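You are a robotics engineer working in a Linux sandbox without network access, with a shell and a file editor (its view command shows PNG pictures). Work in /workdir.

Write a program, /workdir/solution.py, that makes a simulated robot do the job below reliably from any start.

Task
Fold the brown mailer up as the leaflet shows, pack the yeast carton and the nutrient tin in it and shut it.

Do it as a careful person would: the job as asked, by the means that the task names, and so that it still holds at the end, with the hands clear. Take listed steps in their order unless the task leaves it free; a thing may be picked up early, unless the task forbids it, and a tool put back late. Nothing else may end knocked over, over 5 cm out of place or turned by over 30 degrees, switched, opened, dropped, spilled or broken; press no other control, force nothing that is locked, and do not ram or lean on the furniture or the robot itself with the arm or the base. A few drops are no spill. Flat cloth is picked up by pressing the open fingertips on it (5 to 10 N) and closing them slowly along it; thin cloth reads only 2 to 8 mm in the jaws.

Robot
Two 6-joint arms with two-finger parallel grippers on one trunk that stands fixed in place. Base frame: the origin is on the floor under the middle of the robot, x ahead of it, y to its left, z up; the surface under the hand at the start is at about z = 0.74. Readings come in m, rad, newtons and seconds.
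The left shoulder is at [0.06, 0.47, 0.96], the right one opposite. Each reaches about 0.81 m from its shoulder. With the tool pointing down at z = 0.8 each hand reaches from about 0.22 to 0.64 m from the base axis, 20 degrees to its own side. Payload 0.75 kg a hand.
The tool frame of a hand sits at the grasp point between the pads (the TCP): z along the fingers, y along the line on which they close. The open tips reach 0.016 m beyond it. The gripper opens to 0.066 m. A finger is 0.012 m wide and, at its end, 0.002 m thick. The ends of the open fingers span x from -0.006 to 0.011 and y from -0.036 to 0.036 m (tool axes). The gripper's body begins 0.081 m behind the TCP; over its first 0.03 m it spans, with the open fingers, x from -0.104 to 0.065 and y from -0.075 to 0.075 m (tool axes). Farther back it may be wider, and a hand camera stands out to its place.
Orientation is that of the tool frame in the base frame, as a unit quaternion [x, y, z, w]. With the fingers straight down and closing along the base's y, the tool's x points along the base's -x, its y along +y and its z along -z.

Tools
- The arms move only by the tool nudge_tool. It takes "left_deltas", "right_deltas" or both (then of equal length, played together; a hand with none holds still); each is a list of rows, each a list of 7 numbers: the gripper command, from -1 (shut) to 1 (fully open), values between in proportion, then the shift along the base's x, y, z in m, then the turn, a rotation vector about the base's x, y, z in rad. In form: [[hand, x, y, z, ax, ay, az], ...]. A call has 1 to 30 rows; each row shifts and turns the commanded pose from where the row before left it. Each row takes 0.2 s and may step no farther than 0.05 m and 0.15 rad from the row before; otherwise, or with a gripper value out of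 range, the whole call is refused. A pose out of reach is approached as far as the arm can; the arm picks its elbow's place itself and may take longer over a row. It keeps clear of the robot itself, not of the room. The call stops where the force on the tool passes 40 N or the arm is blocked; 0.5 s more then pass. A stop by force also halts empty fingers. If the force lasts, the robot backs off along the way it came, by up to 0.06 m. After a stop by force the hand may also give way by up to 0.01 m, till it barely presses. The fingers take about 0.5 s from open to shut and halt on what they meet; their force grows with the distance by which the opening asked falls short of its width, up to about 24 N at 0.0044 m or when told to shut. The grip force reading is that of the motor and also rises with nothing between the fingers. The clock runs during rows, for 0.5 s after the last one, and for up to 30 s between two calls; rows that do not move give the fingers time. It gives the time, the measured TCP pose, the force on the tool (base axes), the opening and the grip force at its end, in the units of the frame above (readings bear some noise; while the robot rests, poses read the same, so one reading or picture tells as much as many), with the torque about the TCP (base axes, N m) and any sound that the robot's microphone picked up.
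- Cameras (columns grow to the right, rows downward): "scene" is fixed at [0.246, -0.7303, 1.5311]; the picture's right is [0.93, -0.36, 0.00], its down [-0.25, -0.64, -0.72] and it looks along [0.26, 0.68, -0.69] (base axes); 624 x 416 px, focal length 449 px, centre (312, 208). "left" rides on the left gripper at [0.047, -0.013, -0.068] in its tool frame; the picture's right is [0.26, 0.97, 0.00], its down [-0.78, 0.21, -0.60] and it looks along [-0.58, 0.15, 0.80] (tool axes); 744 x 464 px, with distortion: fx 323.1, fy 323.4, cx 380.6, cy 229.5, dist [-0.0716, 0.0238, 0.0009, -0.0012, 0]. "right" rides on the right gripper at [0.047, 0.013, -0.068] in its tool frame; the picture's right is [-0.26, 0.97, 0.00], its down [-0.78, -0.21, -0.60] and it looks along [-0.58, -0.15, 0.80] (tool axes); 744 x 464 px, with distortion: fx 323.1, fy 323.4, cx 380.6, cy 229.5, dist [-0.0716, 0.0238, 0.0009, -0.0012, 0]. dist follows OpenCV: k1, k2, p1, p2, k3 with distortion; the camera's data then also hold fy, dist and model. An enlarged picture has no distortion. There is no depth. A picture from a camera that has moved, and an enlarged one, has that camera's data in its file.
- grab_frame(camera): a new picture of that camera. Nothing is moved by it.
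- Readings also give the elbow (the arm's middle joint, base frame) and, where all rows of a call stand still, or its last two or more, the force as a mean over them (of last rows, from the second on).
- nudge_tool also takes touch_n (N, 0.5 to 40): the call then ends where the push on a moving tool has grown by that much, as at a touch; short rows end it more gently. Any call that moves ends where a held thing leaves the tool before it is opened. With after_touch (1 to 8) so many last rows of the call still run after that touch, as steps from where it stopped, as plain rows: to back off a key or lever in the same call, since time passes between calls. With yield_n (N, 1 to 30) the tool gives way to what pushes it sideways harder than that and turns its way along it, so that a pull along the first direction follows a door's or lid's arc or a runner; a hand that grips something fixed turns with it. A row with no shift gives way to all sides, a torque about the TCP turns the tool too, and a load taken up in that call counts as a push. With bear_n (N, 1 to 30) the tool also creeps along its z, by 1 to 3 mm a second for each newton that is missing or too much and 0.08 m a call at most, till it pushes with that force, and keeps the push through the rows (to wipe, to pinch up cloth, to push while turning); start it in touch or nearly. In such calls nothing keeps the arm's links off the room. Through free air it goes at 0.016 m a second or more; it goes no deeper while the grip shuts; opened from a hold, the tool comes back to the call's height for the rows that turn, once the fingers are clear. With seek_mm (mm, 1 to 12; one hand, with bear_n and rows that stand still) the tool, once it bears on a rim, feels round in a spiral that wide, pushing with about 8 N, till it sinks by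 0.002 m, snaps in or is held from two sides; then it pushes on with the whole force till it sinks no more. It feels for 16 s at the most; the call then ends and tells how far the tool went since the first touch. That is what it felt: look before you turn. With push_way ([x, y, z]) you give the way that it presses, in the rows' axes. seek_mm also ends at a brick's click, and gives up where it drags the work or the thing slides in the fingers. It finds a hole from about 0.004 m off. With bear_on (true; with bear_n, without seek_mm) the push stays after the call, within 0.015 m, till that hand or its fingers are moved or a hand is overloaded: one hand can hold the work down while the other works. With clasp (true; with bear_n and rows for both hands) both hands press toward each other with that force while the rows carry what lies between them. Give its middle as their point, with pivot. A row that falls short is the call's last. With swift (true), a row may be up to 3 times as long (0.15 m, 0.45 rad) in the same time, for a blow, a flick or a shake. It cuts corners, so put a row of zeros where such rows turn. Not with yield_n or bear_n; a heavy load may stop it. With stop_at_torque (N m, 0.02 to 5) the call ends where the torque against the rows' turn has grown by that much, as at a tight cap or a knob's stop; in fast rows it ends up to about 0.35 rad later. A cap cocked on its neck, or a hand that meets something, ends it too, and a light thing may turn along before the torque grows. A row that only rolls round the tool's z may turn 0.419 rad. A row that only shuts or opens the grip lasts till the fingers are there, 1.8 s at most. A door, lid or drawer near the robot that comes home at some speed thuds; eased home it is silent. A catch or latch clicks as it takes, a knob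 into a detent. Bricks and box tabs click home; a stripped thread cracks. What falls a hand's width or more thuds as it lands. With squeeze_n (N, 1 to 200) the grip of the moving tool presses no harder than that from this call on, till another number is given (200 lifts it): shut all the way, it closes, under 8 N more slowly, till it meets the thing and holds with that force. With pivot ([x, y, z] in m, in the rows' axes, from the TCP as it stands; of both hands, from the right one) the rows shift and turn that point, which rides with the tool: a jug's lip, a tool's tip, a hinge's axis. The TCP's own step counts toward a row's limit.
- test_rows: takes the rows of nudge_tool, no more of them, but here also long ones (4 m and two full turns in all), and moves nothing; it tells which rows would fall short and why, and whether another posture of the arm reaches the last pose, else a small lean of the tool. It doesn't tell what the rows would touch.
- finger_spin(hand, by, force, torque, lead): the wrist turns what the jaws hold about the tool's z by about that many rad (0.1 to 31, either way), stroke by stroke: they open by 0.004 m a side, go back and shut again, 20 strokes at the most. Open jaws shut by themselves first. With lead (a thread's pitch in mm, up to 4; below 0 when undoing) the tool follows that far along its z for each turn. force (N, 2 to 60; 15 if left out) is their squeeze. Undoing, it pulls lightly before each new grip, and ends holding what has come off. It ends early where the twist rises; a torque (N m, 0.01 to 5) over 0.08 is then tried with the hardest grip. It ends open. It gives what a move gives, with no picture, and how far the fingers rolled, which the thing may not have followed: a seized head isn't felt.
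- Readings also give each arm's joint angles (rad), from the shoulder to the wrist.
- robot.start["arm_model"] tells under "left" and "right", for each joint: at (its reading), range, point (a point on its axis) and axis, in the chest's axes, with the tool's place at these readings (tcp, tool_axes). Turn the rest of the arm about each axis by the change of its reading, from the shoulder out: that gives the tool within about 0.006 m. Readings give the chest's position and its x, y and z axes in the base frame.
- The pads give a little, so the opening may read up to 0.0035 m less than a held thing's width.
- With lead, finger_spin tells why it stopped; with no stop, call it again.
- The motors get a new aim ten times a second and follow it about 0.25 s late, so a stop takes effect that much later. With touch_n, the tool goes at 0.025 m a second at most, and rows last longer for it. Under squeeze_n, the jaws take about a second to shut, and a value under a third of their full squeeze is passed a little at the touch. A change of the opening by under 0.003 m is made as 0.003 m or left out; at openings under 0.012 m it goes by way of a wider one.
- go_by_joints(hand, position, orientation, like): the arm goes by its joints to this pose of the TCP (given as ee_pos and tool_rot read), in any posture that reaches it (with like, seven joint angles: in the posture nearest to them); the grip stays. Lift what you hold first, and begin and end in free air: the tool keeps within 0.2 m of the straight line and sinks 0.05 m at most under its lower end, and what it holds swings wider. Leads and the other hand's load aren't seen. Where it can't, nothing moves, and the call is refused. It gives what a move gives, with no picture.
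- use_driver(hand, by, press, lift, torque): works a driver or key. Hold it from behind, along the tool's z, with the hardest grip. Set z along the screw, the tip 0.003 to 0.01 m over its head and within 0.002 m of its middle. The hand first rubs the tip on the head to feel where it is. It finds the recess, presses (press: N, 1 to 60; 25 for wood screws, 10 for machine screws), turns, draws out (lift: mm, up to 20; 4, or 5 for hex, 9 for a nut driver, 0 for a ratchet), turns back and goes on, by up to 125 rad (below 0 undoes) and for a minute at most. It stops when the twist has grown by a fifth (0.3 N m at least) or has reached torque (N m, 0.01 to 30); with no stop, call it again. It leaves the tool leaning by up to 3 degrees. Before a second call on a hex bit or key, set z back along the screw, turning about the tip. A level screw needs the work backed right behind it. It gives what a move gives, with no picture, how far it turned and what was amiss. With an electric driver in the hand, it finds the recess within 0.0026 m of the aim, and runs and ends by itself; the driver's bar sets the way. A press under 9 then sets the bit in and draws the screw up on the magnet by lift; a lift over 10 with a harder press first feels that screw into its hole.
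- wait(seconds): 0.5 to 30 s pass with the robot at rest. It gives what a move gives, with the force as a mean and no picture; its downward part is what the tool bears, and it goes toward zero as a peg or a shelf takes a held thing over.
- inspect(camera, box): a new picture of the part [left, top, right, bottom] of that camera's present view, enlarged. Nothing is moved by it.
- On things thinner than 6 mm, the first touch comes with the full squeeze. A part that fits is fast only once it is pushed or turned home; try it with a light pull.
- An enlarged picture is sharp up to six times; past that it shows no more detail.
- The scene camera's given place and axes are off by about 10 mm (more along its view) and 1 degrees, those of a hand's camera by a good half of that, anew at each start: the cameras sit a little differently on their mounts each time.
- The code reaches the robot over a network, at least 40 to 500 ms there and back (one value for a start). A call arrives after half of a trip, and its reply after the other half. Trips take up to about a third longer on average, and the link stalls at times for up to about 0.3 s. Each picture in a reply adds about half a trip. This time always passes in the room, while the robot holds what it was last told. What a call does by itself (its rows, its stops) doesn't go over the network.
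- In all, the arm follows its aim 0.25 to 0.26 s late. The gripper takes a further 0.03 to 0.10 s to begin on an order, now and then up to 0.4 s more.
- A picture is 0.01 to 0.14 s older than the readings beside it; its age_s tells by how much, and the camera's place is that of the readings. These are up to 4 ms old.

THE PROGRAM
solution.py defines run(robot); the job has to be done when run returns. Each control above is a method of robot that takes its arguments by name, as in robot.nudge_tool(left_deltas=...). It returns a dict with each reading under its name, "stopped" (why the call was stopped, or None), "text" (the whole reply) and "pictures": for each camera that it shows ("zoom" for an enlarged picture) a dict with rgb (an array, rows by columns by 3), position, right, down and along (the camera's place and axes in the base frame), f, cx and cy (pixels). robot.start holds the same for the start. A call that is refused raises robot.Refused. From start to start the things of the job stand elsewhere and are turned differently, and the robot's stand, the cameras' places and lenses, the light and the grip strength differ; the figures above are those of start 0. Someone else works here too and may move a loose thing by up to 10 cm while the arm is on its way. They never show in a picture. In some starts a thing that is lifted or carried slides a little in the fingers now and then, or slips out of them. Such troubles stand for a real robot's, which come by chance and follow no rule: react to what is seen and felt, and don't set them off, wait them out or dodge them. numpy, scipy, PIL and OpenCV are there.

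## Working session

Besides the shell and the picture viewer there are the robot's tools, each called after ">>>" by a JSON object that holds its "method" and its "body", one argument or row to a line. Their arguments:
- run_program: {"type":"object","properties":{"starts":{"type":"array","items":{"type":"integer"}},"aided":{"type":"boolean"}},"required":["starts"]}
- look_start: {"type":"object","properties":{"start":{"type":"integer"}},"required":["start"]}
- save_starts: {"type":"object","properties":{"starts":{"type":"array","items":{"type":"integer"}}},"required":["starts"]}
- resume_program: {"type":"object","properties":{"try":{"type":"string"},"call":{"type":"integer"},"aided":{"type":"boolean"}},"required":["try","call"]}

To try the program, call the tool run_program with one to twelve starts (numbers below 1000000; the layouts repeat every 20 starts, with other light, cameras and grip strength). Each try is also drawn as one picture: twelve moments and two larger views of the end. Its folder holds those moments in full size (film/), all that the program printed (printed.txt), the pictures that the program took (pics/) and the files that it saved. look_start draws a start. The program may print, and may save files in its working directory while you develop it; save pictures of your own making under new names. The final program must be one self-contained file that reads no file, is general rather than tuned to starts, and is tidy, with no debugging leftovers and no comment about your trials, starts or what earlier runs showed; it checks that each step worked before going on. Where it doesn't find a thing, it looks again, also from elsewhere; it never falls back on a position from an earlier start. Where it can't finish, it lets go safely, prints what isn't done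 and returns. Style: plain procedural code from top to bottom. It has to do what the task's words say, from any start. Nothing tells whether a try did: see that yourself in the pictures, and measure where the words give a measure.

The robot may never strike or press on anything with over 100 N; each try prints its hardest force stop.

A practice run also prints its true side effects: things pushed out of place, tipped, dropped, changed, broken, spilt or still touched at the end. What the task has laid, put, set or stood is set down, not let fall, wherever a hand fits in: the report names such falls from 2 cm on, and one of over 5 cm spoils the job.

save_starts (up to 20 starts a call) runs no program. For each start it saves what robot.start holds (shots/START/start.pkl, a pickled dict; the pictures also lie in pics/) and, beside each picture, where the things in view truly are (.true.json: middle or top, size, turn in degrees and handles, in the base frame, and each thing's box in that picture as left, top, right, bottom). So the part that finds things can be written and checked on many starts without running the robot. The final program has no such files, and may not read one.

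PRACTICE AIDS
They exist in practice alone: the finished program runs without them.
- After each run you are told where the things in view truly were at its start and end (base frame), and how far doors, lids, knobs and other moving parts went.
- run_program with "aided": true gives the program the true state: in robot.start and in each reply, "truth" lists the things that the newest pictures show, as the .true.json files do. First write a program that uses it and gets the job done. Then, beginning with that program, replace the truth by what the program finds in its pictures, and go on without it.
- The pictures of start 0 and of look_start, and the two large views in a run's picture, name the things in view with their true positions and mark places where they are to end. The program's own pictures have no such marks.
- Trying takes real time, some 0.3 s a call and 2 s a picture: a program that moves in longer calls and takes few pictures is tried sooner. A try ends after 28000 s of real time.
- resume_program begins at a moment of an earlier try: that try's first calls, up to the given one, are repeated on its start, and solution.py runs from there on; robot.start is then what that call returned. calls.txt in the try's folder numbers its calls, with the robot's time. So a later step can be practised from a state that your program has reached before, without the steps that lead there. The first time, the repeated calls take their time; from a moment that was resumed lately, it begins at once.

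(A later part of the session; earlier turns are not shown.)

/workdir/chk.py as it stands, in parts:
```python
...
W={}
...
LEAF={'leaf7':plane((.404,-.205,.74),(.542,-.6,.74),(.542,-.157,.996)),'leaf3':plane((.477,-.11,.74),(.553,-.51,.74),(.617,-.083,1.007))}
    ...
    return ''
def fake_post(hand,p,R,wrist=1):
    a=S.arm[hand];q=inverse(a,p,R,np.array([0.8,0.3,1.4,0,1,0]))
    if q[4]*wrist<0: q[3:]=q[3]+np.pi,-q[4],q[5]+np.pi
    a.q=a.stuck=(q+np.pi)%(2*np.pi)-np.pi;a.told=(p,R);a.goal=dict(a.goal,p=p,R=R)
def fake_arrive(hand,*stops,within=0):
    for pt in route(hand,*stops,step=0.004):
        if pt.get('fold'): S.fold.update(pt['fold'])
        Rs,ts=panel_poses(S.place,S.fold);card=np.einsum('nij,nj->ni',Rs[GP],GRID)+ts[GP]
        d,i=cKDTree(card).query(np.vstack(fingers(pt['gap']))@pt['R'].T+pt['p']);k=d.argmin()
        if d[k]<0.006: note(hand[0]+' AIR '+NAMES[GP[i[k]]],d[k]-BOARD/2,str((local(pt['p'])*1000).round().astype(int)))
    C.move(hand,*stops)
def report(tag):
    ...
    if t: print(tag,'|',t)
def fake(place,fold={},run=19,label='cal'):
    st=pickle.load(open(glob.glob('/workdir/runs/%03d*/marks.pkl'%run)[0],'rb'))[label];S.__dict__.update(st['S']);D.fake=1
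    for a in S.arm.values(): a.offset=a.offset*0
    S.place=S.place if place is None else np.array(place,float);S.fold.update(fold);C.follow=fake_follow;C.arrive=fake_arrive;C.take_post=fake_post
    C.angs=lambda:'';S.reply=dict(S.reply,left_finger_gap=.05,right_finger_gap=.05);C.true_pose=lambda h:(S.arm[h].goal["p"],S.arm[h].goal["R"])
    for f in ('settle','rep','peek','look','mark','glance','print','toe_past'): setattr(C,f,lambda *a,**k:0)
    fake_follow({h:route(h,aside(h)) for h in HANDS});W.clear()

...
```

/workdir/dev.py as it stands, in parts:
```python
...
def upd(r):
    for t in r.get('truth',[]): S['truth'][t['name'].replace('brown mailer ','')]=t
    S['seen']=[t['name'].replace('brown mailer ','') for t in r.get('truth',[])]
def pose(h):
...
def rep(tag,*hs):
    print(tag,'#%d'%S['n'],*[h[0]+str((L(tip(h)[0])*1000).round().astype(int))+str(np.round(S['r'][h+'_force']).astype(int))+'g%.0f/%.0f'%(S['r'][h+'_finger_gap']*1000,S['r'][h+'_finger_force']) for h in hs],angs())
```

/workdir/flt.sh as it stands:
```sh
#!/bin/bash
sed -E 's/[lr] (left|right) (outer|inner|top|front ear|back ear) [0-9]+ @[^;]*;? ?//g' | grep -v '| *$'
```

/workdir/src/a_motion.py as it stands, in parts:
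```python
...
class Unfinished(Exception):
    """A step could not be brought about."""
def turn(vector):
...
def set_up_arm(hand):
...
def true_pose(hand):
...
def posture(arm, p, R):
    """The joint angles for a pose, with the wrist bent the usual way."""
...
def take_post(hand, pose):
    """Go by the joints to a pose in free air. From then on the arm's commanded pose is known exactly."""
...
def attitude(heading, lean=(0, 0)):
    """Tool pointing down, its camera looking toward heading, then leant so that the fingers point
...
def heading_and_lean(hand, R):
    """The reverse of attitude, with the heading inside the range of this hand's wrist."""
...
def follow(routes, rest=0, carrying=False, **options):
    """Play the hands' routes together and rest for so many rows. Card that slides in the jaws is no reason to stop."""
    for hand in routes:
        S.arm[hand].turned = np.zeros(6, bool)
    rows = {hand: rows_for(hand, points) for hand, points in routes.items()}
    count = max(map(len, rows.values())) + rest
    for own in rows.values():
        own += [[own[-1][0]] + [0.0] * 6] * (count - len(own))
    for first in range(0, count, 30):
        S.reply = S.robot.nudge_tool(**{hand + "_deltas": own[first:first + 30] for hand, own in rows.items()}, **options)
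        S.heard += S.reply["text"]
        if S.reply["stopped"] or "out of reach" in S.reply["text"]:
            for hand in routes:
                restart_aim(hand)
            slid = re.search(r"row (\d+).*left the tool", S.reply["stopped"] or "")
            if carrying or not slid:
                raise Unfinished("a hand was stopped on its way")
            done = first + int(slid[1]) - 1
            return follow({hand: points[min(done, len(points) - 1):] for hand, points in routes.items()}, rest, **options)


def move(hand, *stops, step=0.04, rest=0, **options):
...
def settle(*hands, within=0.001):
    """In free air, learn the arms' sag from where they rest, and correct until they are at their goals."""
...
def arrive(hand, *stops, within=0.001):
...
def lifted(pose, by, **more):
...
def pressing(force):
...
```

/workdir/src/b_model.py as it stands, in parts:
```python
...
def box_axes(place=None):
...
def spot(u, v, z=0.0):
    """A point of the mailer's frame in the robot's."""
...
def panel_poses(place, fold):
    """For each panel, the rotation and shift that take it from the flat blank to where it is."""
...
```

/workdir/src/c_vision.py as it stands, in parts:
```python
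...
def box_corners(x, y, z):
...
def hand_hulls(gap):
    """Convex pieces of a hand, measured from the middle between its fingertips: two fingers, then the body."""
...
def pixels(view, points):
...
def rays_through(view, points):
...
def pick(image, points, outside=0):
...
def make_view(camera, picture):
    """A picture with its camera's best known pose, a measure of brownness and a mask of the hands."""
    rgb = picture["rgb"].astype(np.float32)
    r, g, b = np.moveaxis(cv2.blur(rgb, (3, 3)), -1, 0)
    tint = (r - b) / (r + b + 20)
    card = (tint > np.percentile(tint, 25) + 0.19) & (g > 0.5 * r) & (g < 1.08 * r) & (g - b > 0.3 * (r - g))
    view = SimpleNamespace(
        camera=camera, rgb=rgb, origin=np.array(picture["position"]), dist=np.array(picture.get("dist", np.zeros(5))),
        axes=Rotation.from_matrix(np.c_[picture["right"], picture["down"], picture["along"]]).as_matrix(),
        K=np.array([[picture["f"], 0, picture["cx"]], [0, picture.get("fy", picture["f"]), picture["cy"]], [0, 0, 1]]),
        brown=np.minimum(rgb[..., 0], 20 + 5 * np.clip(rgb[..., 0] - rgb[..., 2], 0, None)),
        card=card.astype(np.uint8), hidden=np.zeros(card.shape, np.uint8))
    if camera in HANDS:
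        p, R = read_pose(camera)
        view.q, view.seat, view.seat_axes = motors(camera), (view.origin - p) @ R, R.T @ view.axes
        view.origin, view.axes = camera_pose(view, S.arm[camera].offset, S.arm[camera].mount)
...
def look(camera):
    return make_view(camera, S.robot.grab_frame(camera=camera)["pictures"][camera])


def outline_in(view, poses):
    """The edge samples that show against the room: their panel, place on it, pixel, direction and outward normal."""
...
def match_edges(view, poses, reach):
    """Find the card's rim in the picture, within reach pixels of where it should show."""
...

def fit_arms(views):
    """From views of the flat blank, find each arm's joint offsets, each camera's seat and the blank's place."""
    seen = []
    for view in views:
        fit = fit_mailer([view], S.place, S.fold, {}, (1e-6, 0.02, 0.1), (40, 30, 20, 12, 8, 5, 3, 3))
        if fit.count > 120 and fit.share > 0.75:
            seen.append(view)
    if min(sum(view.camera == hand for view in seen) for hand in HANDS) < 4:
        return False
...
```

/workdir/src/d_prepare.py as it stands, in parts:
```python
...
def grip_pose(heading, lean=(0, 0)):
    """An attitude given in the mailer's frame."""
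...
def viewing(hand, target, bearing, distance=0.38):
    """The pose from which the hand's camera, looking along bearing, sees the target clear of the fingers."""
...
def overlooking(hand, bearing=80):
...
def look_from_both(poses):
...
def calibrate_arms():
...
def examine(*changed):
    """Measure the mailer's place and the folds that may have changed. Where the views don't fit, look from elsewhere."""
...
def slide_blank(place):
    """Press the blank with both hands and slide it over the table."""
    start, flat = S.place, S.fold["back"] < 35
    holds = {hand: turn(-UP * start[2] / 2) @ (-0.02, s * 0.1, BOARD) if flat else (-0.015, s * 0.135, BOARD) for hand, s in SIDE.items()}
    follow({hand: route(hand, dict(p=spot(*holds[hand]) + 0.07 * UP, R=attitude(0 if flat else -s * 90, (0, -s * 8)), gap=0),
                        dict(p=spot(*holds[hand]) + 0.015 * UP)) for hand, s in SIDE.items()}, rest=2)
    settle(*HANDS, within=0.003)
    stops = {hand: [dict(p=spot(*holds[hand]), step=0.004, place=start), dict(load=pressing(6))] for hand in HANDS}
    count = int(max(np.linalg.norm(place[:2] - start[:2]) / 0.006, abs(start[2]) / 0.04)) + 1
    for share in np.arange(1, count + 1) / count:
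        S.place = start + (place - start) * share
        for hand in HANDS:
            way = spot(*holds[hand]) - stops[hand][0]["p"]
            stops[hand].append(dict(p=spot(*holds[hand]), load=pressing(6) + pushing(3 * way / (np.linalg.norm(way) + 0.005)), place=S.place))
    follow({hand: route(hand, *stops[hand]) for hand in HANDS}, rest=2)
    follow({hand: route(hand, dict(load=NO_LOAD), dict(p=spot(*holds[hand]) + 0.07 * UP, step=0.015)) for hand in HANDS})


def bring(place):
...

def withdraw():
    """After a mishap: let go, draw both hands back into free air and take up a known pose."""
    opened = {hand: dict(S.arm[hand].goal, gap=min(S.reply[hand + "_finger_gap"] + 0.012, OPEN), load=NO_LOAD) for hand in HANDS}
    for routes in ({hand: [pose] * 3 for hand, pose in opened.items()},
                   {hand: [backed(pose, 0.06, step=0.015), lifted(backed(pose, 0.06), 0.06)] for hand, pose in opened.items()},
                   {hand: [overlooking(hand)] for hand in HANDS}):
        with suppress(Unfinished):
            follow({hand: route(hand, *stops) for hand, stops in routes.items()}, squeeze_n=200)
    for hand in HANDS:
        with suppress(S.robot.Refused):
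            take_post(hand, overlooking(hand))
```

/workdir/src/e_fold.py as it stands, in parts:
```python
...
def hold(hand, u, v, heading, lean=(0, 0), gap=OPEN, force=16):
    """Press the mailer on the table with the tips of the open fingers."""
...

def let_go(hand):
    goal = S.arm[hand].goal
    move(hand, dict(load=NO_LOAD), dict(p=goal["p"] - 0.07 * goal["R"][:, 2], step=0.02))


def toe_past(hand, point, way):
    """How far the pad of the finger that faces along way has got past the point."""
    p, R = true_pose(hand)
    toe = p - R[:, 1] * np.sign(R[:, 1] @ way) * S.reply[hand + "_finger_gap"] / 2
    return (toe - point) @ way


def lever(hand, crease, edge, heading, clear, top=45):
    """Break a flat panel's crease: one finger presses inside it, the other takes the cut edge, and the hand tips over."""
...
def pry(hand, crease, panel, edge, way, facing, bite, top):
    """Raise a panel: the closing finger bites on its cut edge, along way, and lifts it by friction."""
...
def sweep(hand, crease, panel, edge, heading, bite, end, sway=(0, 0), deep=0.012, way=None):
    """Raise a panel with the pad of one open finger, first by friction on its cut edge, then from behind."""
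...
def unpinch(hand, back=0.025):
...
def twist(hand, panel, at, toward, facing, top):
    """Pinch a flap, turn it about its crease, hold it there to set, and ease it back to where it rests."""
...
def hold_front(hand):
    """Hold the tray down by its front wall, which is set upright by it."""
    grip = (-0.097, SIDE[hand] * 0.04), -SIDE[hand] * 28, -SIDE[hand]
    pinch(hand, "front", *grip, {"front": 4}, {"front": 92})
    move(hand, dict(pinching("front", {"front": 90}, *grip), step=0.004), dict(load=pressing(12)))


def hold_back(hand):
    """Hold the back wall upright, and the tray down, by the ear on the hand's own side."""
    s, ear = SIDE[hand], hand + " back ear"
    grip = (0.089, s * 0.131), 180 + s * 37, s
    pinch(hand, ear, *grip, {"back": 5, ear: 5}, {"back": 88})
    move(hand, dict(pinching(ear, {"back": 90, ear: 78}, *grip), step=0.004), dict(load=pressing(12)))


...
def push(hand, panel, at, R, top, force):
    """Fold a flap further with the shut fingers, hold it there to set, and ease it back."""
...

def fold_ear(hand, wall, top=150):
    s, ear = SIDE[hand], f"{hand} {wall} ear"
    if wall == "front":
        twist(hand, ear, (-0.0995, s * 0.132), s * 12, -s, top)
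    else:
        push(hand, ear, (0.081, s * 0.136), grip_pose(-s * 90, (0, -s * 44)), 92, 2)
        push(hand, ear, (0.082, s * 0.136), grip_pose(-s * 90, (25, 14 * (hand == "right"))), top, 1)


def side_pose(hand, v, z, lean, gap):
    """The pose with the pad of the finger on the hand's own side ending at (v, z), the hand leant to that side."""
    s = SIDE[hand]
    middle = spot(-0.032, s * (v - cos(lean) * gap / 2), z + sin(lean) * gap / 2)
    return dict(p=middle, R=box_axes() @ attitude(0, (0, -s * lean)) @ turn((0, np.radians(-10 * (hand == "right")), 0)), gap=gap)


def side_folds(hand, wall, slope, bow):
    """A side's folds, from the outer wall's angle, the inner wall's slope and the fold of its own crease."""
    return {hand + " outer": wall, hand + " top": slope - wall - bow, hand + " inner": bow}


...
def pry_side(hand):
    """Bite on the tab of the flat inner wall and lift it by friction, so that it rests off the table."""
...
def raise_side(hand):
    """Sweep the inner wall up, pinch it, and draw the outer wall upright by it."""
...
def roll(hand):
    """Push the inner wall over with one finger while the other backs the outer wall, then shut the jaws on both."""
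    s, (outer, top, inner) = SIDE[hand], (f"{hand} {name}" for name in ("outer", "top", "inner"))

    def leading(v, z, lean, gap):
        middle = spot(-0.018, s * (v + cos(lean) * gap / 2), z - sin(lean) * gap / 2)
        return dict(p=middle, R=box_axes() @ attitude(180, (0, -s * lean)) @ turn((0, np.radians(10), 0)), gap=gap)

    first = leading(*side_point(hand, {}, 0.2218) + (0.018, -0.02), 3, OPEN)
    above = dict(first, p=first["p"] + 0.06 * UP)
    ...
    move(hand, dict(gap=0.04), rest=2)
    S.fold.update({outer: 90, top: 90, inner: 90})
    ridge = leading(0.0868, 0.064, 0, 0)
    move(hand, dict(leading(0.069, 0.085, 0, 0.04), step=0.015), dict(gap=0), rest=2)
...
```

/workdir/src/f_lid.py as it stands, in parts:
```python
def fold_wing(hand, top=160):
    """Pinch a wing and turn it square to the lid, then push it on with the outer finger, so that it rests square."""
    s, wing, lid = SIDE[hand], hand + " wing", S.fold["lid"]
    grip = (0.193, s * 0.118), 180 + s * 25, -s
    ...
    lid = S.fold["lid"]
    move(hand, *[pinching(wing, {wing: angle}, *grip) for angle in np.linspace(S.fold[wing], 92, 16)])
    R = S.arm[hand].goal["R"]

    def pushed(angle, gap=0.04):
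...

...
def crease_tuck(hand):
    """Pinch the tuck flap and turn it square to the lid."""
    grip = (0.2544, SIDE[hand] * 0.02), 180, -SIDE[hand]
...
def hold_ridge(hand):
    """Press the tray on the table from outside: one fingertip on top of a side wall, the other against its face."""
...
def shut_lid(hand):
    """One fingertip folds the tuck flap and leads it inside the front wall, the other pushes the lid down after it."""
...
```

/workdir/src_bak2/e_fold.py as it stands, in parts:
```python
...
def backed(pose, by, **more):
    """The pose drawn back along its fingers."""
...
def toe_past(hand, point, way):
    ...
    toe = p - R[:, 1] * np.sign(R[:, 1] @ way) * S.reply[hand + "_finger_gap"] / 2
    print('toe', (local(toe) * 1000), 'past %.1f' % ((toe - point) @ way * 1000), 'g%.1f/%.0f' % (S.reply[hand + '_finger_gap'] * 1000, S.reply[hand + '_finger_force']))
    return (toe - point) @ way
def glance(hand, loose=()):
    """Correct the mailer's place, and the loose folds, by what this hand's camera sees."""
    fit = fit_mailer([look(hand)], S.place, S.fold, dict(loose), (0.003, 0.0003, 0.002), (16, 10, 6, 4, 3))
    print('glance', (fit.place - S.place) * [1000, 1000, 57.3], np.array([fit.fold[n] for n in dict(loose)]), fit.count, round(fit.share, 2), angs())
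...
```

```bash
cd /workdir; cat > src/g_goods.py <<'E'


# ---------------------------------------------------------------- the goods

# Each one's hand, shape, width between the jaws, berth (u, v) in the tray and a place on the table clear of the folding.
GOODS = {
    "yeast carton": SimpleNamespace(
        hand="left", shape=box_corners((-0.0425, 0.0425), (-0.025, 0.025), (0, 0.018)), width=0.05, berth=(0.004, 0.032), aside=(0.37, 0.455)),
    "nutrient tin": SimpleNamespace(
        hand="right", shape=np.array([(x, y, z) for x, y in arc(0, 0, 0.026, 0, 345, 24) for z in (0, 0.019)]), width=0.052,
        berth=(0.004, -0.031), aside=(0.32, -0.33))}
COMPASS = np.array(arc(0, 0, 1, 0, 345, 24))
PACKING_LEAN = 19  # keeps the hand off the standing lid


def colour_mask(view, name):
    rgb = cv2.blur(view.rgb, (3, 3)) + 6
    r, g, b = np.moveaxis(rgb / np.median((rgb / rgb[..., 1:2])[view.card == 0], 0), -1, 0)
    mask = (g > 1.22 * r) & (g > 1.15 * b) if name == "yeast carton" else (r > 1.6 * g) & (g - b < 0.22 * (r - g))
    return cv2.morphologyEx(mask.astype(np.uint8), cv2.MORPH_CLOSE, np.ones((3, 3)))


def good_in(view, name):
    """The place (x, y, turn) at which the thing's shape fits a patch of its colour, or None."""
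    count, patches, sizes, middles = cv2.connectedComponentsWithStats(colour_mask(view, name))
    best, least = None, 0.0025
    for patch in range(1, count):
        ray = rays_through(view, middles[patch])[0]
        depth = (TABLE + 0.012 - view.origin[2]) / ray[2]
        if depth < 0 or sizes[patch, cv2.CC_STAT_AREA] * (depth / view.K[0, 0]) ** 2 < 0.0008:
            continue
        points = np.argwhere(patches == patch)[:, ::-1]
        rim = points[np.argmax(points @ COMPASS.T, 0)]
        free = pick(view.hidden, rim + 3 * COMPASS, outside=1) == 0

        def misses(x):
            corners = pixels(view, GOODS[name].shape @ turn(UP * x[2]).T + (x[0], x[1], TABLE))
            return ((corners @ COMPASS.T).max(0) - np.sum(rim * COMPASS, 1))[free] * depth / view.K[0, 0]

        for yaw in (0, 1, 2) if free.sum() > 14 else ():
            fit = least_squares(misses, np.r_[(view.origin + depth * ray)[:2], yaw], x_scale=(1, 1, 20), max_nfev=30)
            error = np.sqrt(np.mean(fit.fun ** 2))
            if error < least and 0.1 < fit.x[0] < 0.75 and abs(fit.x[1]) < 0.58:
                best, least = fit.x, error
    return best


def find_good(name):
    """Look where the thing was seen last, then over the tray and along its side of the table."""
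    hand = GOODS[name].hand
    s, seen = SIDE[hand], S.goods.get(name)
    if seen is None:
        seen = good_in(look("scene"), name)
    for x, y in ([] if seen is None else [seen[:2]]) + [(0.4, 0.32 * s), S.place[:2], (0.28, 0.42 * s), (0.5, 0.2 * s)]:
        move(hand, viewing(hand, np.array([np.clip(x, 0.3, 0.5), y, TABLE]), -s * np.interp(x, (0.3, 0.45), (80, 30)), 0.34), rest=4)
        seen = good_in(look(hand), name)
        if seen is not None:
            S.goods[name] = seen
            return
    raise Unfinished(f"the {name} was not found")


def leeway(hand, pose):
    """How well a pose keeps off the joints' limits, the arm's full stretch and the robot's stand; 1 is ample."""
    arm = S.arm[hand]
    try:
        q = posture(arm, pose["p"], pose["R"])
    except Unfinished:
        return -1
    body = np.vstack(hand_hulls(OPEN)[:3]) @ pose["R"].T + pose["p"]
    return min(4 * min(*(q - arm.limits[:, 0]), *(arm.limits[:, 1] - q), q[2] - 0.35, q[4] - 0.15), 40 * (body[:, 0].min() - 0.172), 1)


def grasping(x, y, heading, lean):
    return dict(p=np.array([x, y, TABLE + 0.006]), R=turn(UP * np.radians(heading)) @ attitude(0, (-lean, 0)))


def choose_grasp(name):
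    """Heading and lean with which to take the thing; the lean for packing and a hand turned from the leaflet come first."""
    hand, (x, y, yaw) = GOODS[name].hand, S.goods[name]
    headings = np.degrees(yaw) + np.array([0, 180]) if name == "yeast carton" else (150, 90, 0)
    return max(((heading, lean) for lean in (PACKING_LEAN, 0, 30) for heading in headings), key=lambda way: leeway(hand, grasping(x, y, *way)))


def take(name):
    """Grip the thing gently, after a last look from just above it. Returns the hand's lean."""
    hand = GOODS[name].hand
    heading, lean = choose_grasp(name)
    near = backed(grasping(*S.goods[name][:2], heading, lean), 0.09, gap=OPEN)
    arrive(hand, lifted(near, 0.08), near, within=0.003)
    seen = good_in(look(hand), name)
    if seen is None or np.linalg.norm(seen[:2] - S.goods[name][:2]) > 0.03:
        raise Unfinished(f"the {name} is not where it was")
    if name == "yeast carton":
        heading += (np.degrees(seen[2]) - heading + 90) % 180 - 90
    grasp = grasping(*seen[:2], heading, lean)
    arrive(hand, backed(grasp, 0.025), within=0.0015)
    arrive(hand, dict(grasp, step=0.008), within=0.0015)
    move(hand, dict(gap=0), rest=8, squeeze_n=6)
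    return lean


def carry(name, *stops):
    hand = GOODS[name].hand
    for stop in stops:
        if abs(S.reply[hand + "_finger_gap"] - GOODS[name].width) > 0.012:
            raise Unfinished(f"the {name} is not in the hand")
        move(hand, stop, step=0.02, rest=1, carrying=True)
        S.goods[name][:2] = S.arm[hand].goal["p"][:2]


def put_down(name, pose):
    hand = GOODS[name].hand
    carry(name, lifted(pose, 0.012))
    settle(hand, within=0.002)
    carry(name, dict(pose, step=0.003), dict(load=pressing(2)))
    move(hand, dict(gap=GOODS[name].width + 0.006, load=NO_LOAD), rest=4)
    move(hand, backed(pose, 0.03, step=0.01), backed(pose, 0.13), squeeze_n=200)


def put_aside(name, lean):
    hand = GOODS[name].hand
    carry(name, lifted(S.arm[hand].goal, 0.012, step=0.004))
    put_down(name, grasping(*GOODS[name].aside, -SIDE[hand] * 90, lean))


def put_in_tray(name):
    """Carry the thing low to the tray's side, and only there lift it over the wall."""
    hand, (u, v) = GOODS[name].hand, GOODS[name].berth
    beside, over, berth = (grasping(*spot(*at)[:2], 180 + np.degrees(S.place[2]), PACKING_LEAN)
                           for at in ((u, SIDE[hand] * 0.22), (u - 0.012, v), (u, v)))
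    carry(name, lifted(S.arm[hand].goal, 0.015, step=0.004), lifted(beside, 0.015), lifted(beside, 0.082), lifted(over, 0.082))
    settle(hand, within=0.002)
    put_down(name, lifted(berth, BOARD))


def lies_in_tray(name):
    """Whether the thing lies on the tray's floor, clear of where the lid's wings and tuck flap go."""
    x, y, yaw = S.goods[name]
    u, v, _ = ((GOODS[name].shape @ turn(UP * yaw).T + (x, y, TABLE) - spot(0, 0)) @ box_axes()).T
    return u.min() > -0.051 and u.max() < 0.063 and np.abs(v).max() < 0.078
E
cat > src/h_job.py <<'E'


# ---------------------------------------------------------------- the job

def get_ready():
    """Calibrate the arms on the flat blank, put aside what lies in the way and slide the blank within reach."""
    S.place, S.fold, S.goods = NEAR_PLACE, dict.fromkeys(NAMES[1:], 0.0), {}
    for hand in HANDS:
        set_up_arm(hand)
    for hand in HANDS:
        take_post(hand, overlooking(hand, 60))
    calibrate_arms()
    for name in GOODS:
        clear_away(name)
    bring(NEAR_PLACE)
    calibrate_arms()


def clear_away(name):
    for _ in range(6):
        find_good(name)
        if abs(S.goods[name][1] - 0.1) > 0.335:
            return
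        try:
            put_aside(name, take(name))
        except Unfinished:
            withdraw()
    raise Unfinished(f"the {name} lies in the way")


def fold_until(crease, least, step, *arguments):
    """Repeat a step until the crease is seen to rest at that fold or more."""
    for _ in range(4):
        if S.fold[crease] >= least:
            return
        before = dict(S.fold)
        try:
            step(*arguments)
        except Unfinished:
            withdraw()
        examine(*[name for name in before if name == crease or abs(S.fold[name] - before[name]) > 8])
    if S.fold[crease] < least:
        raise Unfinished(f"the {crease} panel would not stay folded")


def break_back():
    bring(NEAR_PLACE)
    hold("right", 0, 0.01, 90, (0, 25))
    pry("left", "back", "left wing", (0.2260, 0.105), (-0.944, -0.33), 90, 8, 58)
    let_go("right")


def break_front():
    bring(FAR_PLACE)
    lever("left", "front", (-0.1217, 0.06), -90, 0.0025)


def raise_front():
    bring(FAR_PLACE)
    hold("right", 0, -0.19, -90, (0, 15))
    sweep("left", "front", "front", (-0.1217, -0.025), 90, 3, 156, (0, -15))
    let_go("right")


def raise_back():
    bring(FAR_PLACE)
    hold("right", 0, -0.19, -90, (0, 15))
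    sweep("left", "back", "left wing", (0.2260, 0.105), 90, 1, 150, (18, 10), 0.02)
    let_go("right")


def fold_ear(hand, wall, place):
    s, ear = SIDE[hand], f"{hand} {wall} ear"
    bring(place)
    hold(OTHER[hand], 0, -s * 0.135, s * 90, (0, s * 20), 0.05)
    if wall == "front":
        twist(hand, ear, (-0.0995, s * 0.132), s * 12, -s, 150)
    else:
        if S.fold[ear] < 40:
            push(hand, ear, (0.081, s * 0.136), grip_pose(-s * 90, (0, -s * 44)), 92, 2)
        push(hand, ear, (0.082, s * 0.136), grip_pose(-s * 90, (25, 14 * (hand == "right"))), 150, 1)
    let_go(OTHER[hand])


def lift_side(hand):
    hold_front(OTHER[hand])
    if S.fold[hand + " top"] < 7:
        pry_side(hand)
    raise_side(hand)
    unpinch(OTHER[hand])


def lock_side(hand):
    (hold_back if hand == "left" else hold_front)(OTHER[hand])
    roll(hand)
    unpinch(OTHER[hand])


def fold_tray():
    fold_until("back", 18, break_back)
    fold_until("front", 11, break_front)
    fold_until("front", 78, raise_front)
    fold_until("back", 66, raise_back)
    for hand, wall, place in (("left", "back", NEAR_PLACE), ("right", "back", LEFT_PLACE), ("right", "front", MID_PLACE), ("left", "front", MID_PLACE)):
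        fold_until(f"{hand} {wall} ear", 65, fold_ear, hand, wall, place)
    for hand in HANDS:
        fold_until(hand + " outer", 28, lift_side, hand)
        fold_until(hand + " inner", 80, lock_side, hand)


def pack(name):
    for _ in range(7):
        find_good(name)
        if lies_in_tray(name):
            return
        try:
            lean = take(name)
            if lean == PACKING_LEAN:
                put_in_tray(name)
            else:
                put_aside(name, lean)
        except Unfinished:
            withdraw()
        examine()
    raise Unfinished(f"the {name} does not lie in the tray")


def square_wing(hand):
    hold_ridge(OTHER[hand])
    fold_wing(hand)
    let_go(OTHER[hand])


def square_tuck():
    hold_ridge("right")
    crease_tuck("left")
    let_go("right")


def lower_lid():
    hold_ridge("right")
    shut_lid("left")
    let_go("right")


def close_mailer():
    for hand in ("right", "left"):
        fold_until(hand + " wing", 85, square_wing, hand)
    fold_until("tuck", 30, square_tuck)
    fold_until("lid", 86, lower_lid)


def run(robot):
    S.robot, S.reply = robot, robot.start
    open_steps = ["folding the mailer", *(f"packing the {name}" for name in GOODS), "shutting the lid"]
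    try:
        get_ready()
        fold_tray()
        open_steps.pop(0)
        for name in GOODS:
            pack(name)
            open_steps.pop(0)
        close_mailer()
        print("The mailer is folded, packed and shut.")
    except (Unfinished, robot.Refused) as trouble:
        withdraw()
        print(f"Not done: {', '.join(open_steps)} ({trouble}).")
E
python3 - <<'E'
def sub(p,a,b,n=1):
    s=open(p).read();assert a in s,(p,a);open(p,'w').write(s.replace(a,b) if n==0 else s.replace(a,b,n))
def cut(p,a,b,new):
    s=open(p).read();i=s.index(a);j=s.index(b,i) if b else len(s);open(p,'w').write(s[:i]+new+s[j:])
open('/workdir/ed.py','w').write('''def sub(p,a,b,n=1):
    s=open(p).read();assert a in s,(p,a);open(p,'w').write(s.replace(a,b) if n==0 else s.replace(a,b,n))
def cut(p,a,b,new):
    s=open(p).read();i=s.index(a);j=s.index(b,i) if b else len(s);open(p,'w').write(s[:i]+new+s[j:])
import glob
A,B,V,P,F,L,G,J=sorted(glob.glob('/workdir/src/*.py'))
''')
F='/workdir/src/e_fold.py'
cut(F,'def fold_ear','def side_pose','')
sub('/workdir/src/f_lid.py','    let_go(hand)\n','    let_go(hand)\n    S.fold.update(lid=90, tuck=90)\n')
E
cat > hz.py <<'E'
"""dev harness: loads src/*.py as one module, counts calls, keeps truth, logs to dbg.txt, snapshots state before each step"""
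import os
for k in('OMP_NUM_THREADS','OPENBLAS_NUM_THREADS'): os.environ.setdefault(k,'1')
import glob, pickle, copy, types, sys, numpy as np, cv2, time, traceback
cv2.setNumThreads(1)
np.set_printoptions(precision=1,suppress=True,linewidth=170)
C=types.ModuleType('core');sys.modules['core']=C
for f in sorted(glob.glob('/workdir/src/*.py')): exec(compile(open(f).read(),f,'exec'),C.__dict__)
globals().update({k:v for k,v in C.__dict__.items() if not k.startswith('__') and k!='run'})
D=types.SimpleNamespace(n=0,truth={},seen=[],live=False,fix=False,spy=False,depth=0)
def log(*a):
    if D.live: print('#%d'%D.n,*a,file=open('dbg.txt','a'))
def dump(f,x):
    if D.live: pickle.dump(x,open(f,'ab'))
def loads(f):
    with open(f,'rb') as h:
        while 1:
            try: yield pickle.load(h)
            except EOFError: return
def slim(r): return {k:v for k,v in r.items() if k not in('pictures','truth','text')}
class Proxy:
    def __init__(s,r): s.r=r;s.start=r.start;s.Refused=r.Refused;upd(r.start);D.live=True
    def __getattr__(s,k):
        def f(**kw):
            try: r=getattr(s.r,k)(**kw)
            except s.r.Refused as e: D.n+=1;log('REFUSED',k,str(e)[:200]);raise
            D.n+=1;upd(r)
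            if r.get('stopped'): log('STOP',r['stopped'][:150])
            for l in r['text'].split('\n'):
                if any(w in l.lower() for w in('sound','click','thud','short','heard','out of reach')): log('TXT',l[:200])
            if k=='nudge_tool': dump('log.pk',(D.n,{h:dict(goal=a.goal,told=a.told,sag=a.sag,way=a.way,q=a.q,offset=a.offset) for h,a in S.arm.items()},slim(r),[h for h in HANDS if h+'_deltas' in kw],S.place))
            return r
        return f
def upd(r):
    if r.get('truth'):
        for t in r['truth']: D.truth[t['name'].replace('brown mailer ','')]=dict(t,n=D.n)
        D.seen=[t['name'].replace('brown mailer ','') for t in r['truth']]
_mv=C.make_view
def _make_view(camera,picture):
    if D.live:
        os.makedirs('im',exist_ok=True);cv2.imwrite('im/%d.jpg'%D.n,picture['rgb'][...,::-1],[1,96,cv2.IMWRITE_JPEG_SAMPLING_FACTOR,0x111111])
        dump('views.pk',(D.n,camera,dict(picture,rgb=None),slim(S.reply),(S.arm,S.place,S.fold),D.truth,[f.name for f in traceback.extract_stack() if '/src/' in f.filename]))
    return _mv(camera,picture)
C.make_view=_make_view
def folder(run): return glob.glob('/workdir/runs/%03d_start%s'%(int(str(run).split('.')[0]),(str(run).split('.')+['*'])[1]))[0]
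def marks(run): return list(loads(folder(run)+'/marks.pk'))
def start(robot,run=None,n=None):
    S.robot=Proxy(robot);S.reply=robot.start
    if run is None: return S.robot
    st=[m for m in marks(run) if m['n']==n][0]
    S.__dict__.update(st['S']);D.n=st['n'];D.truth=st['truth']
    if abs(robot.start['time']-S.reply['time'])>20: print('RESUME MISMATCH',D.n,robot.start['time'],S.reply['time'])
def mark(label):
    st={k:v for k,v in S.__dict__.items() if k!='robot'};st['reply']=slim(S.reply);st['heard']=''
    dump('marks.pk',dict(S=st,n=D.n,truth=D.truth,label=label));log('==',label,'t=%d'%S.reply['time'])
TN={'front':'front wall','back':'back wall','lid':'lid','tuck':'tuck flap'}
for h in HANDS: TN.update({h+' front ear':h+' front ear',h+' back ear':h+' back ear',h+' wing':h+' lid wing',h+' outer':h+' outer wall',h+' top':h+' wall top',h+' inner':h+' inner wall'})
SH={n:{'front':'F','back':'B','lid':'Lid','tuck':'Tk'}.get(n,''.join(w[0] for w in n.split())) for n in TN}
def tplace(T=None):
    m=(T or D.truth)['brown mailer'];return np.array([m['centre'][0],m['centre'][1],np.radians(m['yaw']+90)])
def tfold(T=None):
    T=T or D.truth;return {n:T[t]['now'] if t in T else 0 for n,t in TN.items()}
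def mm(p): return '(%s)'%','.join('%.0f'%x for x in np.array(p)*[1000,1000,57.3])
def angs():
    "true folds that changed since last told"
    if 'brown mailer' not in D.truth: return ''
    f=tfold();old=getattr(D,'old',None) or dict.fromkeys(f,0);ch=[n for n in f if abs(f[n]-old[n])>2.5];D.old={n:f[n] if n in ch else old[n] for n in f};m=D.truth['brown mailer']
    return ' '.join('%s=%.0f'%(SH[n],f[n]) for n in ch)+' @'+mm(tplace())+(' tilt%s'%m['tilt'] if m['tilt'] else '')
def local(p): return (p-spot(0,0))@box_axes()
def hand_str(h): return h[0]+str((local(true_pose(h)[0])*1000).round().astype(int)).replace('  ',' ')+'g%.0f/%.0f'%(S.reply[h+'_finger_gap']*1000,S.reply[h+'_finger_force'])
def overlay(view,place=None,fold=None,reach=3):
    im=view.rgb[...,::-1].astype('u1').copy();poses=panel_poses(S.place if place is None else place,fold or S.fold)
    im[view.hidden>0,0]=110
    for p in outline_in(view,poses)[2]: cv2.circle(im,(int(p[0]*16),int(p[1]*16)),14,(0,0,255),-1,cv2.LINE_AA,4)
    for p in match_edges(view,poses,reach).at: cv2.circle(im,(int(p[0]*16),int(p[1]*16)),14,(0,255,0),-1,cv2.LINE_AA,4)
    return im
def load_views(run,want=lambda n,stack:True):
    "yields (n, view, truth, stack) with S set as it was"
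    d=folder(run)
    for n,camera,picture,reply,(arm,place,fold),T,stack in loads(d+'/views.pk'):
        if want(n,stack):
            S.reply,S.arm,S.place,S.fold=reply,arm,place,fold
            yield n,_mv(camera,dict(picture,rgb=cv2.imread(d+'/im/%d.jpg'%n)[...,::-1])),T,stack
def sheet(ims,cols=3,w=500,out='/workdir/v/s1.png'):
    ims=[cv2.resize(i,(w,int(w*0.624)),interpolation=cv2.INTER_AREA) for i in ims];ims+=[ims[0]*0]*(-len(ims)%cols)
    cv2.imwrite(out,np.vstack([np.hstack(ims[i:i+cols]) for i in range(0,len(ims),cols)]))
def wrap(name,before=None,after=None):
    f=getattr(C,name,None)
    if not f: return
    def g(*a,**k):
        if before: before(*a)
        try: r=f(*a,**k)
        except Unfinished as e:
            if not getattr(e,'told',0): e.told=1;log('UNFINISHED',e,' '.join(x.name+':%d'%x.lineno for x in traceback.extract_tb(e.__traceback__) if '/src/' in x.filename),*map(hand_str,HANDS))
            raise
        if after: after(r,*a)
        return r
    setattr(C,name,g);globals()[name]=g
STEPS='calibrate_arms clear_away break_back break_front raise_front raise_back fold_ear lift_side lock_side seat_side pack square_wing square_tuck lower_lid'.split()
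def instrument():
    for k in STEPS: wrap(k,lambda *a,k=k:mark(' '.join([k]+[x for x in a if isinstance(x,str)])))
    wrap('fit_mailer',None,lambda r,*a:setattr(D,'fit',r))
    def est(names): return ' '.join('%s=%.0f'%(SH[n],D.fit.fold[n]) for n in names)+' n%d/%.2f'%(D.fit.count,D.fit.share)+(' e'+mm(D.fit.place-tplace()) if D.truth else mm(D.fit.place))
    def exam(r,*names):
        log('EXAM',est(dict.fromkeys(names+('front','back','lid'))),'| true',angs())
        if D.truth:
            bad=[n for n,a in tfold().items() if abs(a-S.fold[n])>10 and D.truth.get(TN[n],{}).get('n',0)>=D.n-1]
            if bad: log('MISS',*['%s=%.0f(%.0f)'%(SH[n],S.fold[n],tfold()[n]) for n in bad])
            if D.fix: S.fold.update({n:tfold()[n] for n in bad})
    wrap('examine',None,exam)
    wrap('glance',lambda *a:setattr(D,'was',S.place),lambda r,h,loose={}:log(' glance',est(loose),'d'+mm(S.place-D.was),'|',angs()))
    wrap('fit_arms',None,lambda r,*a:log('CAL',r,*[(S.arm[h].offset*1000).round().astype(int) for h in HANDS],mm(S.place-tplace()) if D.truth else ''))
    def good(r,view,name):
        t=D.truth.get(name);log(' good',name[-6:],view.camera,None if r is None else mm(r),t and ('true',mm([*t['centre'][:2],np.radians(t['yaw'])]),t['foot_top_z'][0],t['tilt']))
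    wrap('good_in',None,good)
    wrap('take',None,lambda r,name:log(' took',r,hand_str(GOODS[name].hand)))
    wrap('withdraw',lambda:log('WITHDRAW'))
    def spy(r,h,*a):
        if D.spy and len(a)>3: C.look(h);log('  ',[f.name+':%d'%f.lineno for f in traceback.extract_stack() if '/src/' in f.filename][-1],hand_str(h),angs())
    wrap('work',None,spy);wrap('move',None,spy)
def guarded(f):
    def run(robot):
        if robot: instrument()
        try: f(robot)
        except Unfinished as e: print('UNFINISHED',e)
        except Exception: log(traceback.format_exc());print(traceback.format_exc()[-400:])
        if robot: mark('end')
    return run
E
cat > sv.py <<'E'
"sv.py RUN.START n1 n2 ... : sheet of the views taken at these call numbers (o = overlay, cN = columns)"
from hz import *
ov='o' in sys.argv;cols=([int(a[1:]) for a in sys.argv if a[0]=='c' and a[1:].isdigit()]+[3])[0];jobs=[]
for a in sys.argv[1:]:
    if '.' in a: jobs.append((a,[]))
    elif a.isdigit(): jobs[-1][1].append(int(a))
ims=[]
for run,want in jobs:
  for n,v,T,st in load_views(run,lambda n,st:n in want):
    im=overlay(v) if ov else v.rgb[...,::-1].astype('u1').copy()
    cv2.putText(im,'%s %d %s'%(run,n,v.camera),(8,24),0,0.8,(0,255,255),2);ims.append(im)
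sheet(ims,cols,1480//cols if cols>1 else 744)
E
python3 - <<'E'
s=open('/workdir/chk.py').read();i=s.index('def fake_post');j=s.index('def fake_arrive')
s=s[:i]+'''def fake_post(hand,pose):
    a=S.arm[hand];a.q=a.stuck=posture(a,pose['p'],pose['R']);a.told=(pose['p'],pose['R']);a.goal=dict(a.goal,p=pose['p'],R=pose['R'])
'''+s[j:]
i=s.index('def fake(place')
s=s[:i]+'''def fake(layout=0,place=None,fold={}):
    import json
    st=pickle.load(open('/workdir/shots/%d/start.pkl'%layout,'rb'));S.reply=st;S.fold=dict.fromkeys(NAMES[1:],0.0);S.fold.update(fold)
    T={t['name']:t for f in glob.glob('/workdir/shots/%d/pics/*.true.json'%layout) for d in [json.load(open(f))] for t in (d if isinstance(d,list) else d['things'])}
    S.place=tplace(T) if place is None else np.array(place,float);S.goods={n:np.array([*T[n]['centre'][:2],np.radians(T[n]['yaw'])]) for n in GOODS}
    C.true_pose=true_pose
    for h in HANDS: set_up_arm(h);fake_post(h,overlooking(h,60))
    C.follow=fake_follow;C.arrive=fake_arrive;C.take_post=fake_post
    S.reply=dict(S.reply,left_finger_gap=.05,right_finger_gap=.05);C.true_pose=lambda h:(S.arm[h].goal["p"],S.arm[h].goal["R"])
    for f in ('settle','look','glance','toe_past','locate_blank'): setattr(C,f,lambda *a,**k:0)
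    C.fit_arms=lambda v:1;C.examine=lambda *a:C.look_from_both({h:overlooking(h) for h in HANDS})
    C.good_in=lambda v,n:S.goods[n].copy();W.clear()
def put(r,name,pose): S.goods[name][2]=np.radians(heading_and_lean(GOODS[name].hand,pose['R'])[0])
wrap('put_down',None,put)
for k in STEPS+['slide_blank']: wrap(k,None,lambda r,*a,k=k:(C.examine(),report(' '.join([k]+[x for x in a if isinstance(x,str)]))))
if __name__=='__main__':
    if 'prep' in sys.argv:
        for s in range(20):
            fake(s);print(s,[choose_grasp(n) for n in GOODS]);LEAF_=dict(LEAF)
            for k in list(LEAF):
                if k!='leaf%d'%s: del LEAF[k]
            for n in GOODS: C.clear_away(n)
            C.bring(NEAR_PLACE);LEAF.update(LEAF_)
    else:
        fake(7,NEAR_PLACE);C.calibrate_arms()
        for n in GOODS: C.clear_away(n)
        C.fold_tray()
        for n in GOODS: C.pack(n)
        C.close_mailer()
'''
open('/workdir/chk.py','w').write(s)
E
time python3 chk.py | ./flt.sh
```

```text
clear_away yeast carton | l AIR left inner 1 @[ 73 246   6]
break_back | l joint 106 @j1 0; l left wing 8 @16
break_back | l joint 134 @j1 8; l left wing 0 @32; l lid 6 @56; l tuck 9 @52
slide_blank | r joint 248 @j1 [ -20 -100    3]
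raise_front | l keepout 24 @18; l front 4 @89
raise_back | l left wing 0 @65; l lid 11 @39; l tuck 11 @90
fold_ear left back | hands 24 @l 150; l left wing 2 @54
fold_ear right back | r leaf7 26 @0[  40  -40 -218][  87 -136   18]; r joint 225 @j1 150; 
fold_ear right front | r front 3 @150
fold_ear left front | l front 3 @150
lift_side left | r front 0 @[-62 -40  37]; 
lock_side left | r keepout 14 @[   7 -102   49]; l front 10 @[-18  90  13]; 
lift_side right | r joint 170 @j4 4 48 14; l front 0 @[-62  40  37]; 
lock_side right | hands 28 @l [-62  40  37]; l front 0 @[-62  40  37]; r front 10 @[-18 -90  13]; 
pack yeast carton | l joint 177 @j4 [  4 220  21]; 
pack nutrient tin | r joint 134 @j1 [  4 -31   9]; 
square_wing right | r joint 12 @j2 154 -11; r right wing 0 @[  62 -118  133]; r REACH -1000 @[ 56.2 -28.7 134.3]{'right wing': np.float64(160.0), 'lid': np.float64(-11.2763114494309)}
square_wing left | l left wing 0 @[ 62 118 133]
square_tuck | hands 28 @l 88 -3; l tuck 1 @49
lower_lid | hands 24 @r [-25 -90  60]; l AIR tuck 0 @[ 57  20 222]; l tuck 4 @0 40; l lid 8 @24 101; r right wing 9 @[-25 -90  60]; r lid 11 @[-25 -90  60]
real	1m48.924s
user	1m46.991s
sys	0m0.210s
```

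```bash
cd /workdir; python3 - <<'E'
from ed import *
sub(F,'''    S.fold.update({outer: 90, top: 90, inner: 90})
''','''    S.fold.update(dict.fromkeys((outer, top, inner, "front", "back", hand + " front ear", hand + " back ear"), 90))
''')
E
cat > t9.py <<'E'
from chk import *
import chk
for lid in (0,8):
  fake(7,MID_PLACE,{**{n:90 for n in NAMES[1:] if 'wing' not in n},'lid':lid,'tuck':0})
  ck=chk.check
  chk.check=lambda h,pt:print(pt.get('fold') and np.array(list(pt['fold'].values())),(S.arm[h].q*100).round(),local(pt['p'])*1000) if pt.get('fold') and pt['fold'].get('right wing',0)>140 else 0
  C.fold_wing('right');chk.check=ck
E
python3 t9.py; python3 chk.py prep | ./flt.sh | sed 's/np.float64//g' | cut -c1-220
```

```text
[141.5  -9.4] [112. 102.  54. -40. 141. 119.] [ 45.  -34.7 135.9]
[147.6 -10.1] [112. 106.  46. -40. 145. 117.] [ 48.6 -32.4 135.5]
[153.8 -10.8] [111. 111.  36. -40. 149. 115.] [ 52.3 -30.3 134.9]
[149.4 -10.3] [112. 107.  44. -40. 146. 116.] [ 49.7 -31.8 135.3]
[141.5  -1.4] [118.  92.  79. -56. 126. 134.] [ 34.9 -34.7 133.5]
[147.6  -2.1] [118.  94.  75. -56. 128. 133.] [ 38.6 -32.4 133.7]
[153.8  -2.8] [117.  96.  71. -56. 129. 131.] [ 42.3 -30.3 133.7]
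[160.   -3.3] [117.  98.  67. -55. 130. 130.] [ 46.2 -28.7 133.6]
[160.   -3.3] [117.  98.  67. -55. 130. 130.] [ 46.2 -28.7 133.6]
[149.4  -2.3] [117.  94.  74. -56. 128. 132.] [ 39.6 -31.8 133.7]
0 [((-179.0), 19), (150, 19)]
1 [((77.0), 19), (0, 19)]
slide_blank | r keepout 1 @[   1 -102   18]
2 [((-111.0), 0), (90, 19)]
3 [((105.00000000000001), 19), (90, 19)]
slide_blank | r keepout 7 @[ -10 -101   18]
4 [((-29.000000000000004), 19), (90, 19)]
5 [((-99.0), 19), (150, 19)]
6 [((10.0), 19), (150, 19)]
7 [((321.0), 19), (90, 19)]
slide_blank | l keepout -11 @[  4 102  18]
8 [((-151.0), 19), (90, 19)]
9 [((18.0), 19), (90, 19)]
10 [((-61.0), 19), (90, 19)]
slide_blank | l keepout 11 @[-19 100  18]; r keepout 12 @[ -21 -100   18]
11 [((-50.0), 19), (90, 19)]
12 [((-28.0), 19), (150, 19)]
13 [((296.0), 19), (90, 19)]
slide_blank | l keepout 13 @[-13 101  18]
14 [((-114.00000000000001), 19), (150, 19)]
15 [((-31.0), 19), (150, 19)]
16 [((-42.0), 19), (0, 30)]
17 [((56.0), 19), (150, 19)]
slide_blank | l keepout 15 @[ -4 102  45]
18 [((107.0), 19), (90, 19)]
19 [((21.0), 19), (150, 19)]
slide_blank | l keepout 20 @[-14 101  45]
```

```bash
cd /workdir; python3 - <<'E'
from ed import *
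sub(P,'''    holds = {hand: turn(-UP * start[2] / 2) @ (-0.02, s * 0.1, BOARD) if flat else (-0.015, s * 0.135, BOARD) for hand, s in SIDE.items()}
''','''    holds = {hand: turn(-UP * start[2] / 2) @ (max(-0.02, 0.3 - start[0]), s * 0.1, BOARD) if flat else (-0.015, s * 0.135, BOARD)
             for hand, s in SIDE.items()}
''')
sub(L,'''    s, wing, lid = SIDE[hand], hand + " wing", S.fold["lid"]''','''    s, wing = SIDE[hand], hand + " wing"''')
sub(L,'''{wing: angle}, *grip) for angle in np.linspace(S.fold[wing], 92, 16)])''','''{wing: angle, "lid": slant}, *grip) for angle, slant in np.linspace((S.fold[wing], lid), (92, max(lid, 9)), 16)])''')
sub(V,'''    rgb = picture["rgb"].astype(np.float32)
''','''    rgb = np.float32(picture["rgb"])
''')
sub(V,'camera=camera, rgb=rgb,','camera=camera, rgb=picture["rgb"],')
sub(G,'cv2.blur(view.rgb, (3, 3)) + 6','cv2.blur(np.float32(view.rgb), (3, 3)) + 6')
E
cat > t9.py <<'E'
from hz import *
import json
ims=[]
for s in range(20):
    st=pickle.load(open(f'shots/{s}/start.pkl','rb'));S.reply=st
    for h in HANDS: set_up_arm(h)
    T={t['name']:t for f in glob.glob('/workdir/shots/%d/pics/*.true.json'%s) for d in [json.load(open(f))] for t in (d if isinstance(d,list) else d['things'])}
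    o=[]
    for c in ('scene',)+HANDS:
        v=C.make_view(c,st['pictures'][c])
        for n in GOODS:
            r=good_in(v,n);t=T[n]
            o.append(c[0]+n[-3]+('--' if r is None else mm([*(r[:2]-t['centre'][:2]),((r[2]-np.radians(t['yaw'])+np.pi/2)%np.pi-np.pi/2)*(n[-3:]=='ton')])))
            if c==GOODS[n].hand:
                p=pixels(v,np.array(t['centre']));im=v.rgb[...,::-1].copy();m=colour_mask(v,n)
                cv2.drawContours(im,cv2.findContours(cv2.dilate(m,None),0,1)[0],-1,(255,0,255),1)
                ims.append(cv2.getRectSubPix(im,(128,80),(float(np.clip(p[0],0,743)),float(np.clip(p[1],0,463)))))
    print(s,*o)
sheet(ims,8,185)
E
python3 t9.py
```

```text
0 st(-7,7,-0) st(-2,-3,-0) lt-- lt-- rt-- rt--
1 st(33,39,-0) st(30,30,-0) lt(-12,3,-0) lt-- rt-- rt--
2 st-- st(-19,-5,0) lt-- lt-- rt-- rt(12,7,-0)
3 st-- st(-18,-1,0) lt-- lt-- rt-- rt(16,-22,0)
4 st-- st(13,14,0) lt-- lt-- rt-- rt(1,9,0)
5 st(14,-21,0) st-- lt(-23,-4,0) lt-- rt-- rt--
6 st(-4,16,-1) st(-2,1,0) lt(10,18,-2) lt-- rt-- rt(14,-6,-0)
7 st-- st(-8,-2,-0) lt(-3,-4,-2) lt-- rt-- rt(16,-22,-0)
8 st-- st(-7,34,-0) lt(0,-6,0) lt-- rt-- rt(-19,14,-0)
9 st(-3,-36,2) st(-8,-14,-0) lt(-2,5,-2) lt-- rt-- rt(-29,10,0)
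10 st-- st(0,-5,0) lt(2,2,-0) lt-- rt-- rt(14,-1,0)
11 st(16,21,1) st(15,18,-0) lt(9,25,-2) lt-- rt-- rt(14,3,-0)
12 st-- st-- lt(-15,17,-0) lt-- rt-- rt(-34,20,0)
13 st(13,5,-0) st(6,-3,0) lt-- lt-- rt-- rt(-17,20,-0)
14 st(-3,-5,1) st-- lt(-11,9,-0) lt-- rt-- rt--
15 st(-7,0,-3) st(-1,8,-0) lt(4,-0,-2) lt-- rt-- rt(-14,5,0)
16 st-- st-- lt(-16,12,-3) lt-- rt-- rt--
17 st-- st(14,-14,0) lt-- lt-- rt-- rt(-22,-5,-0)
18 st-- st(13,6,0) lt(-18,-31,1) lt-- rt-- rt--
19 st-- st(-4,18,-0) lt-- lt-- rt-- rt(-2,6,-0)
```

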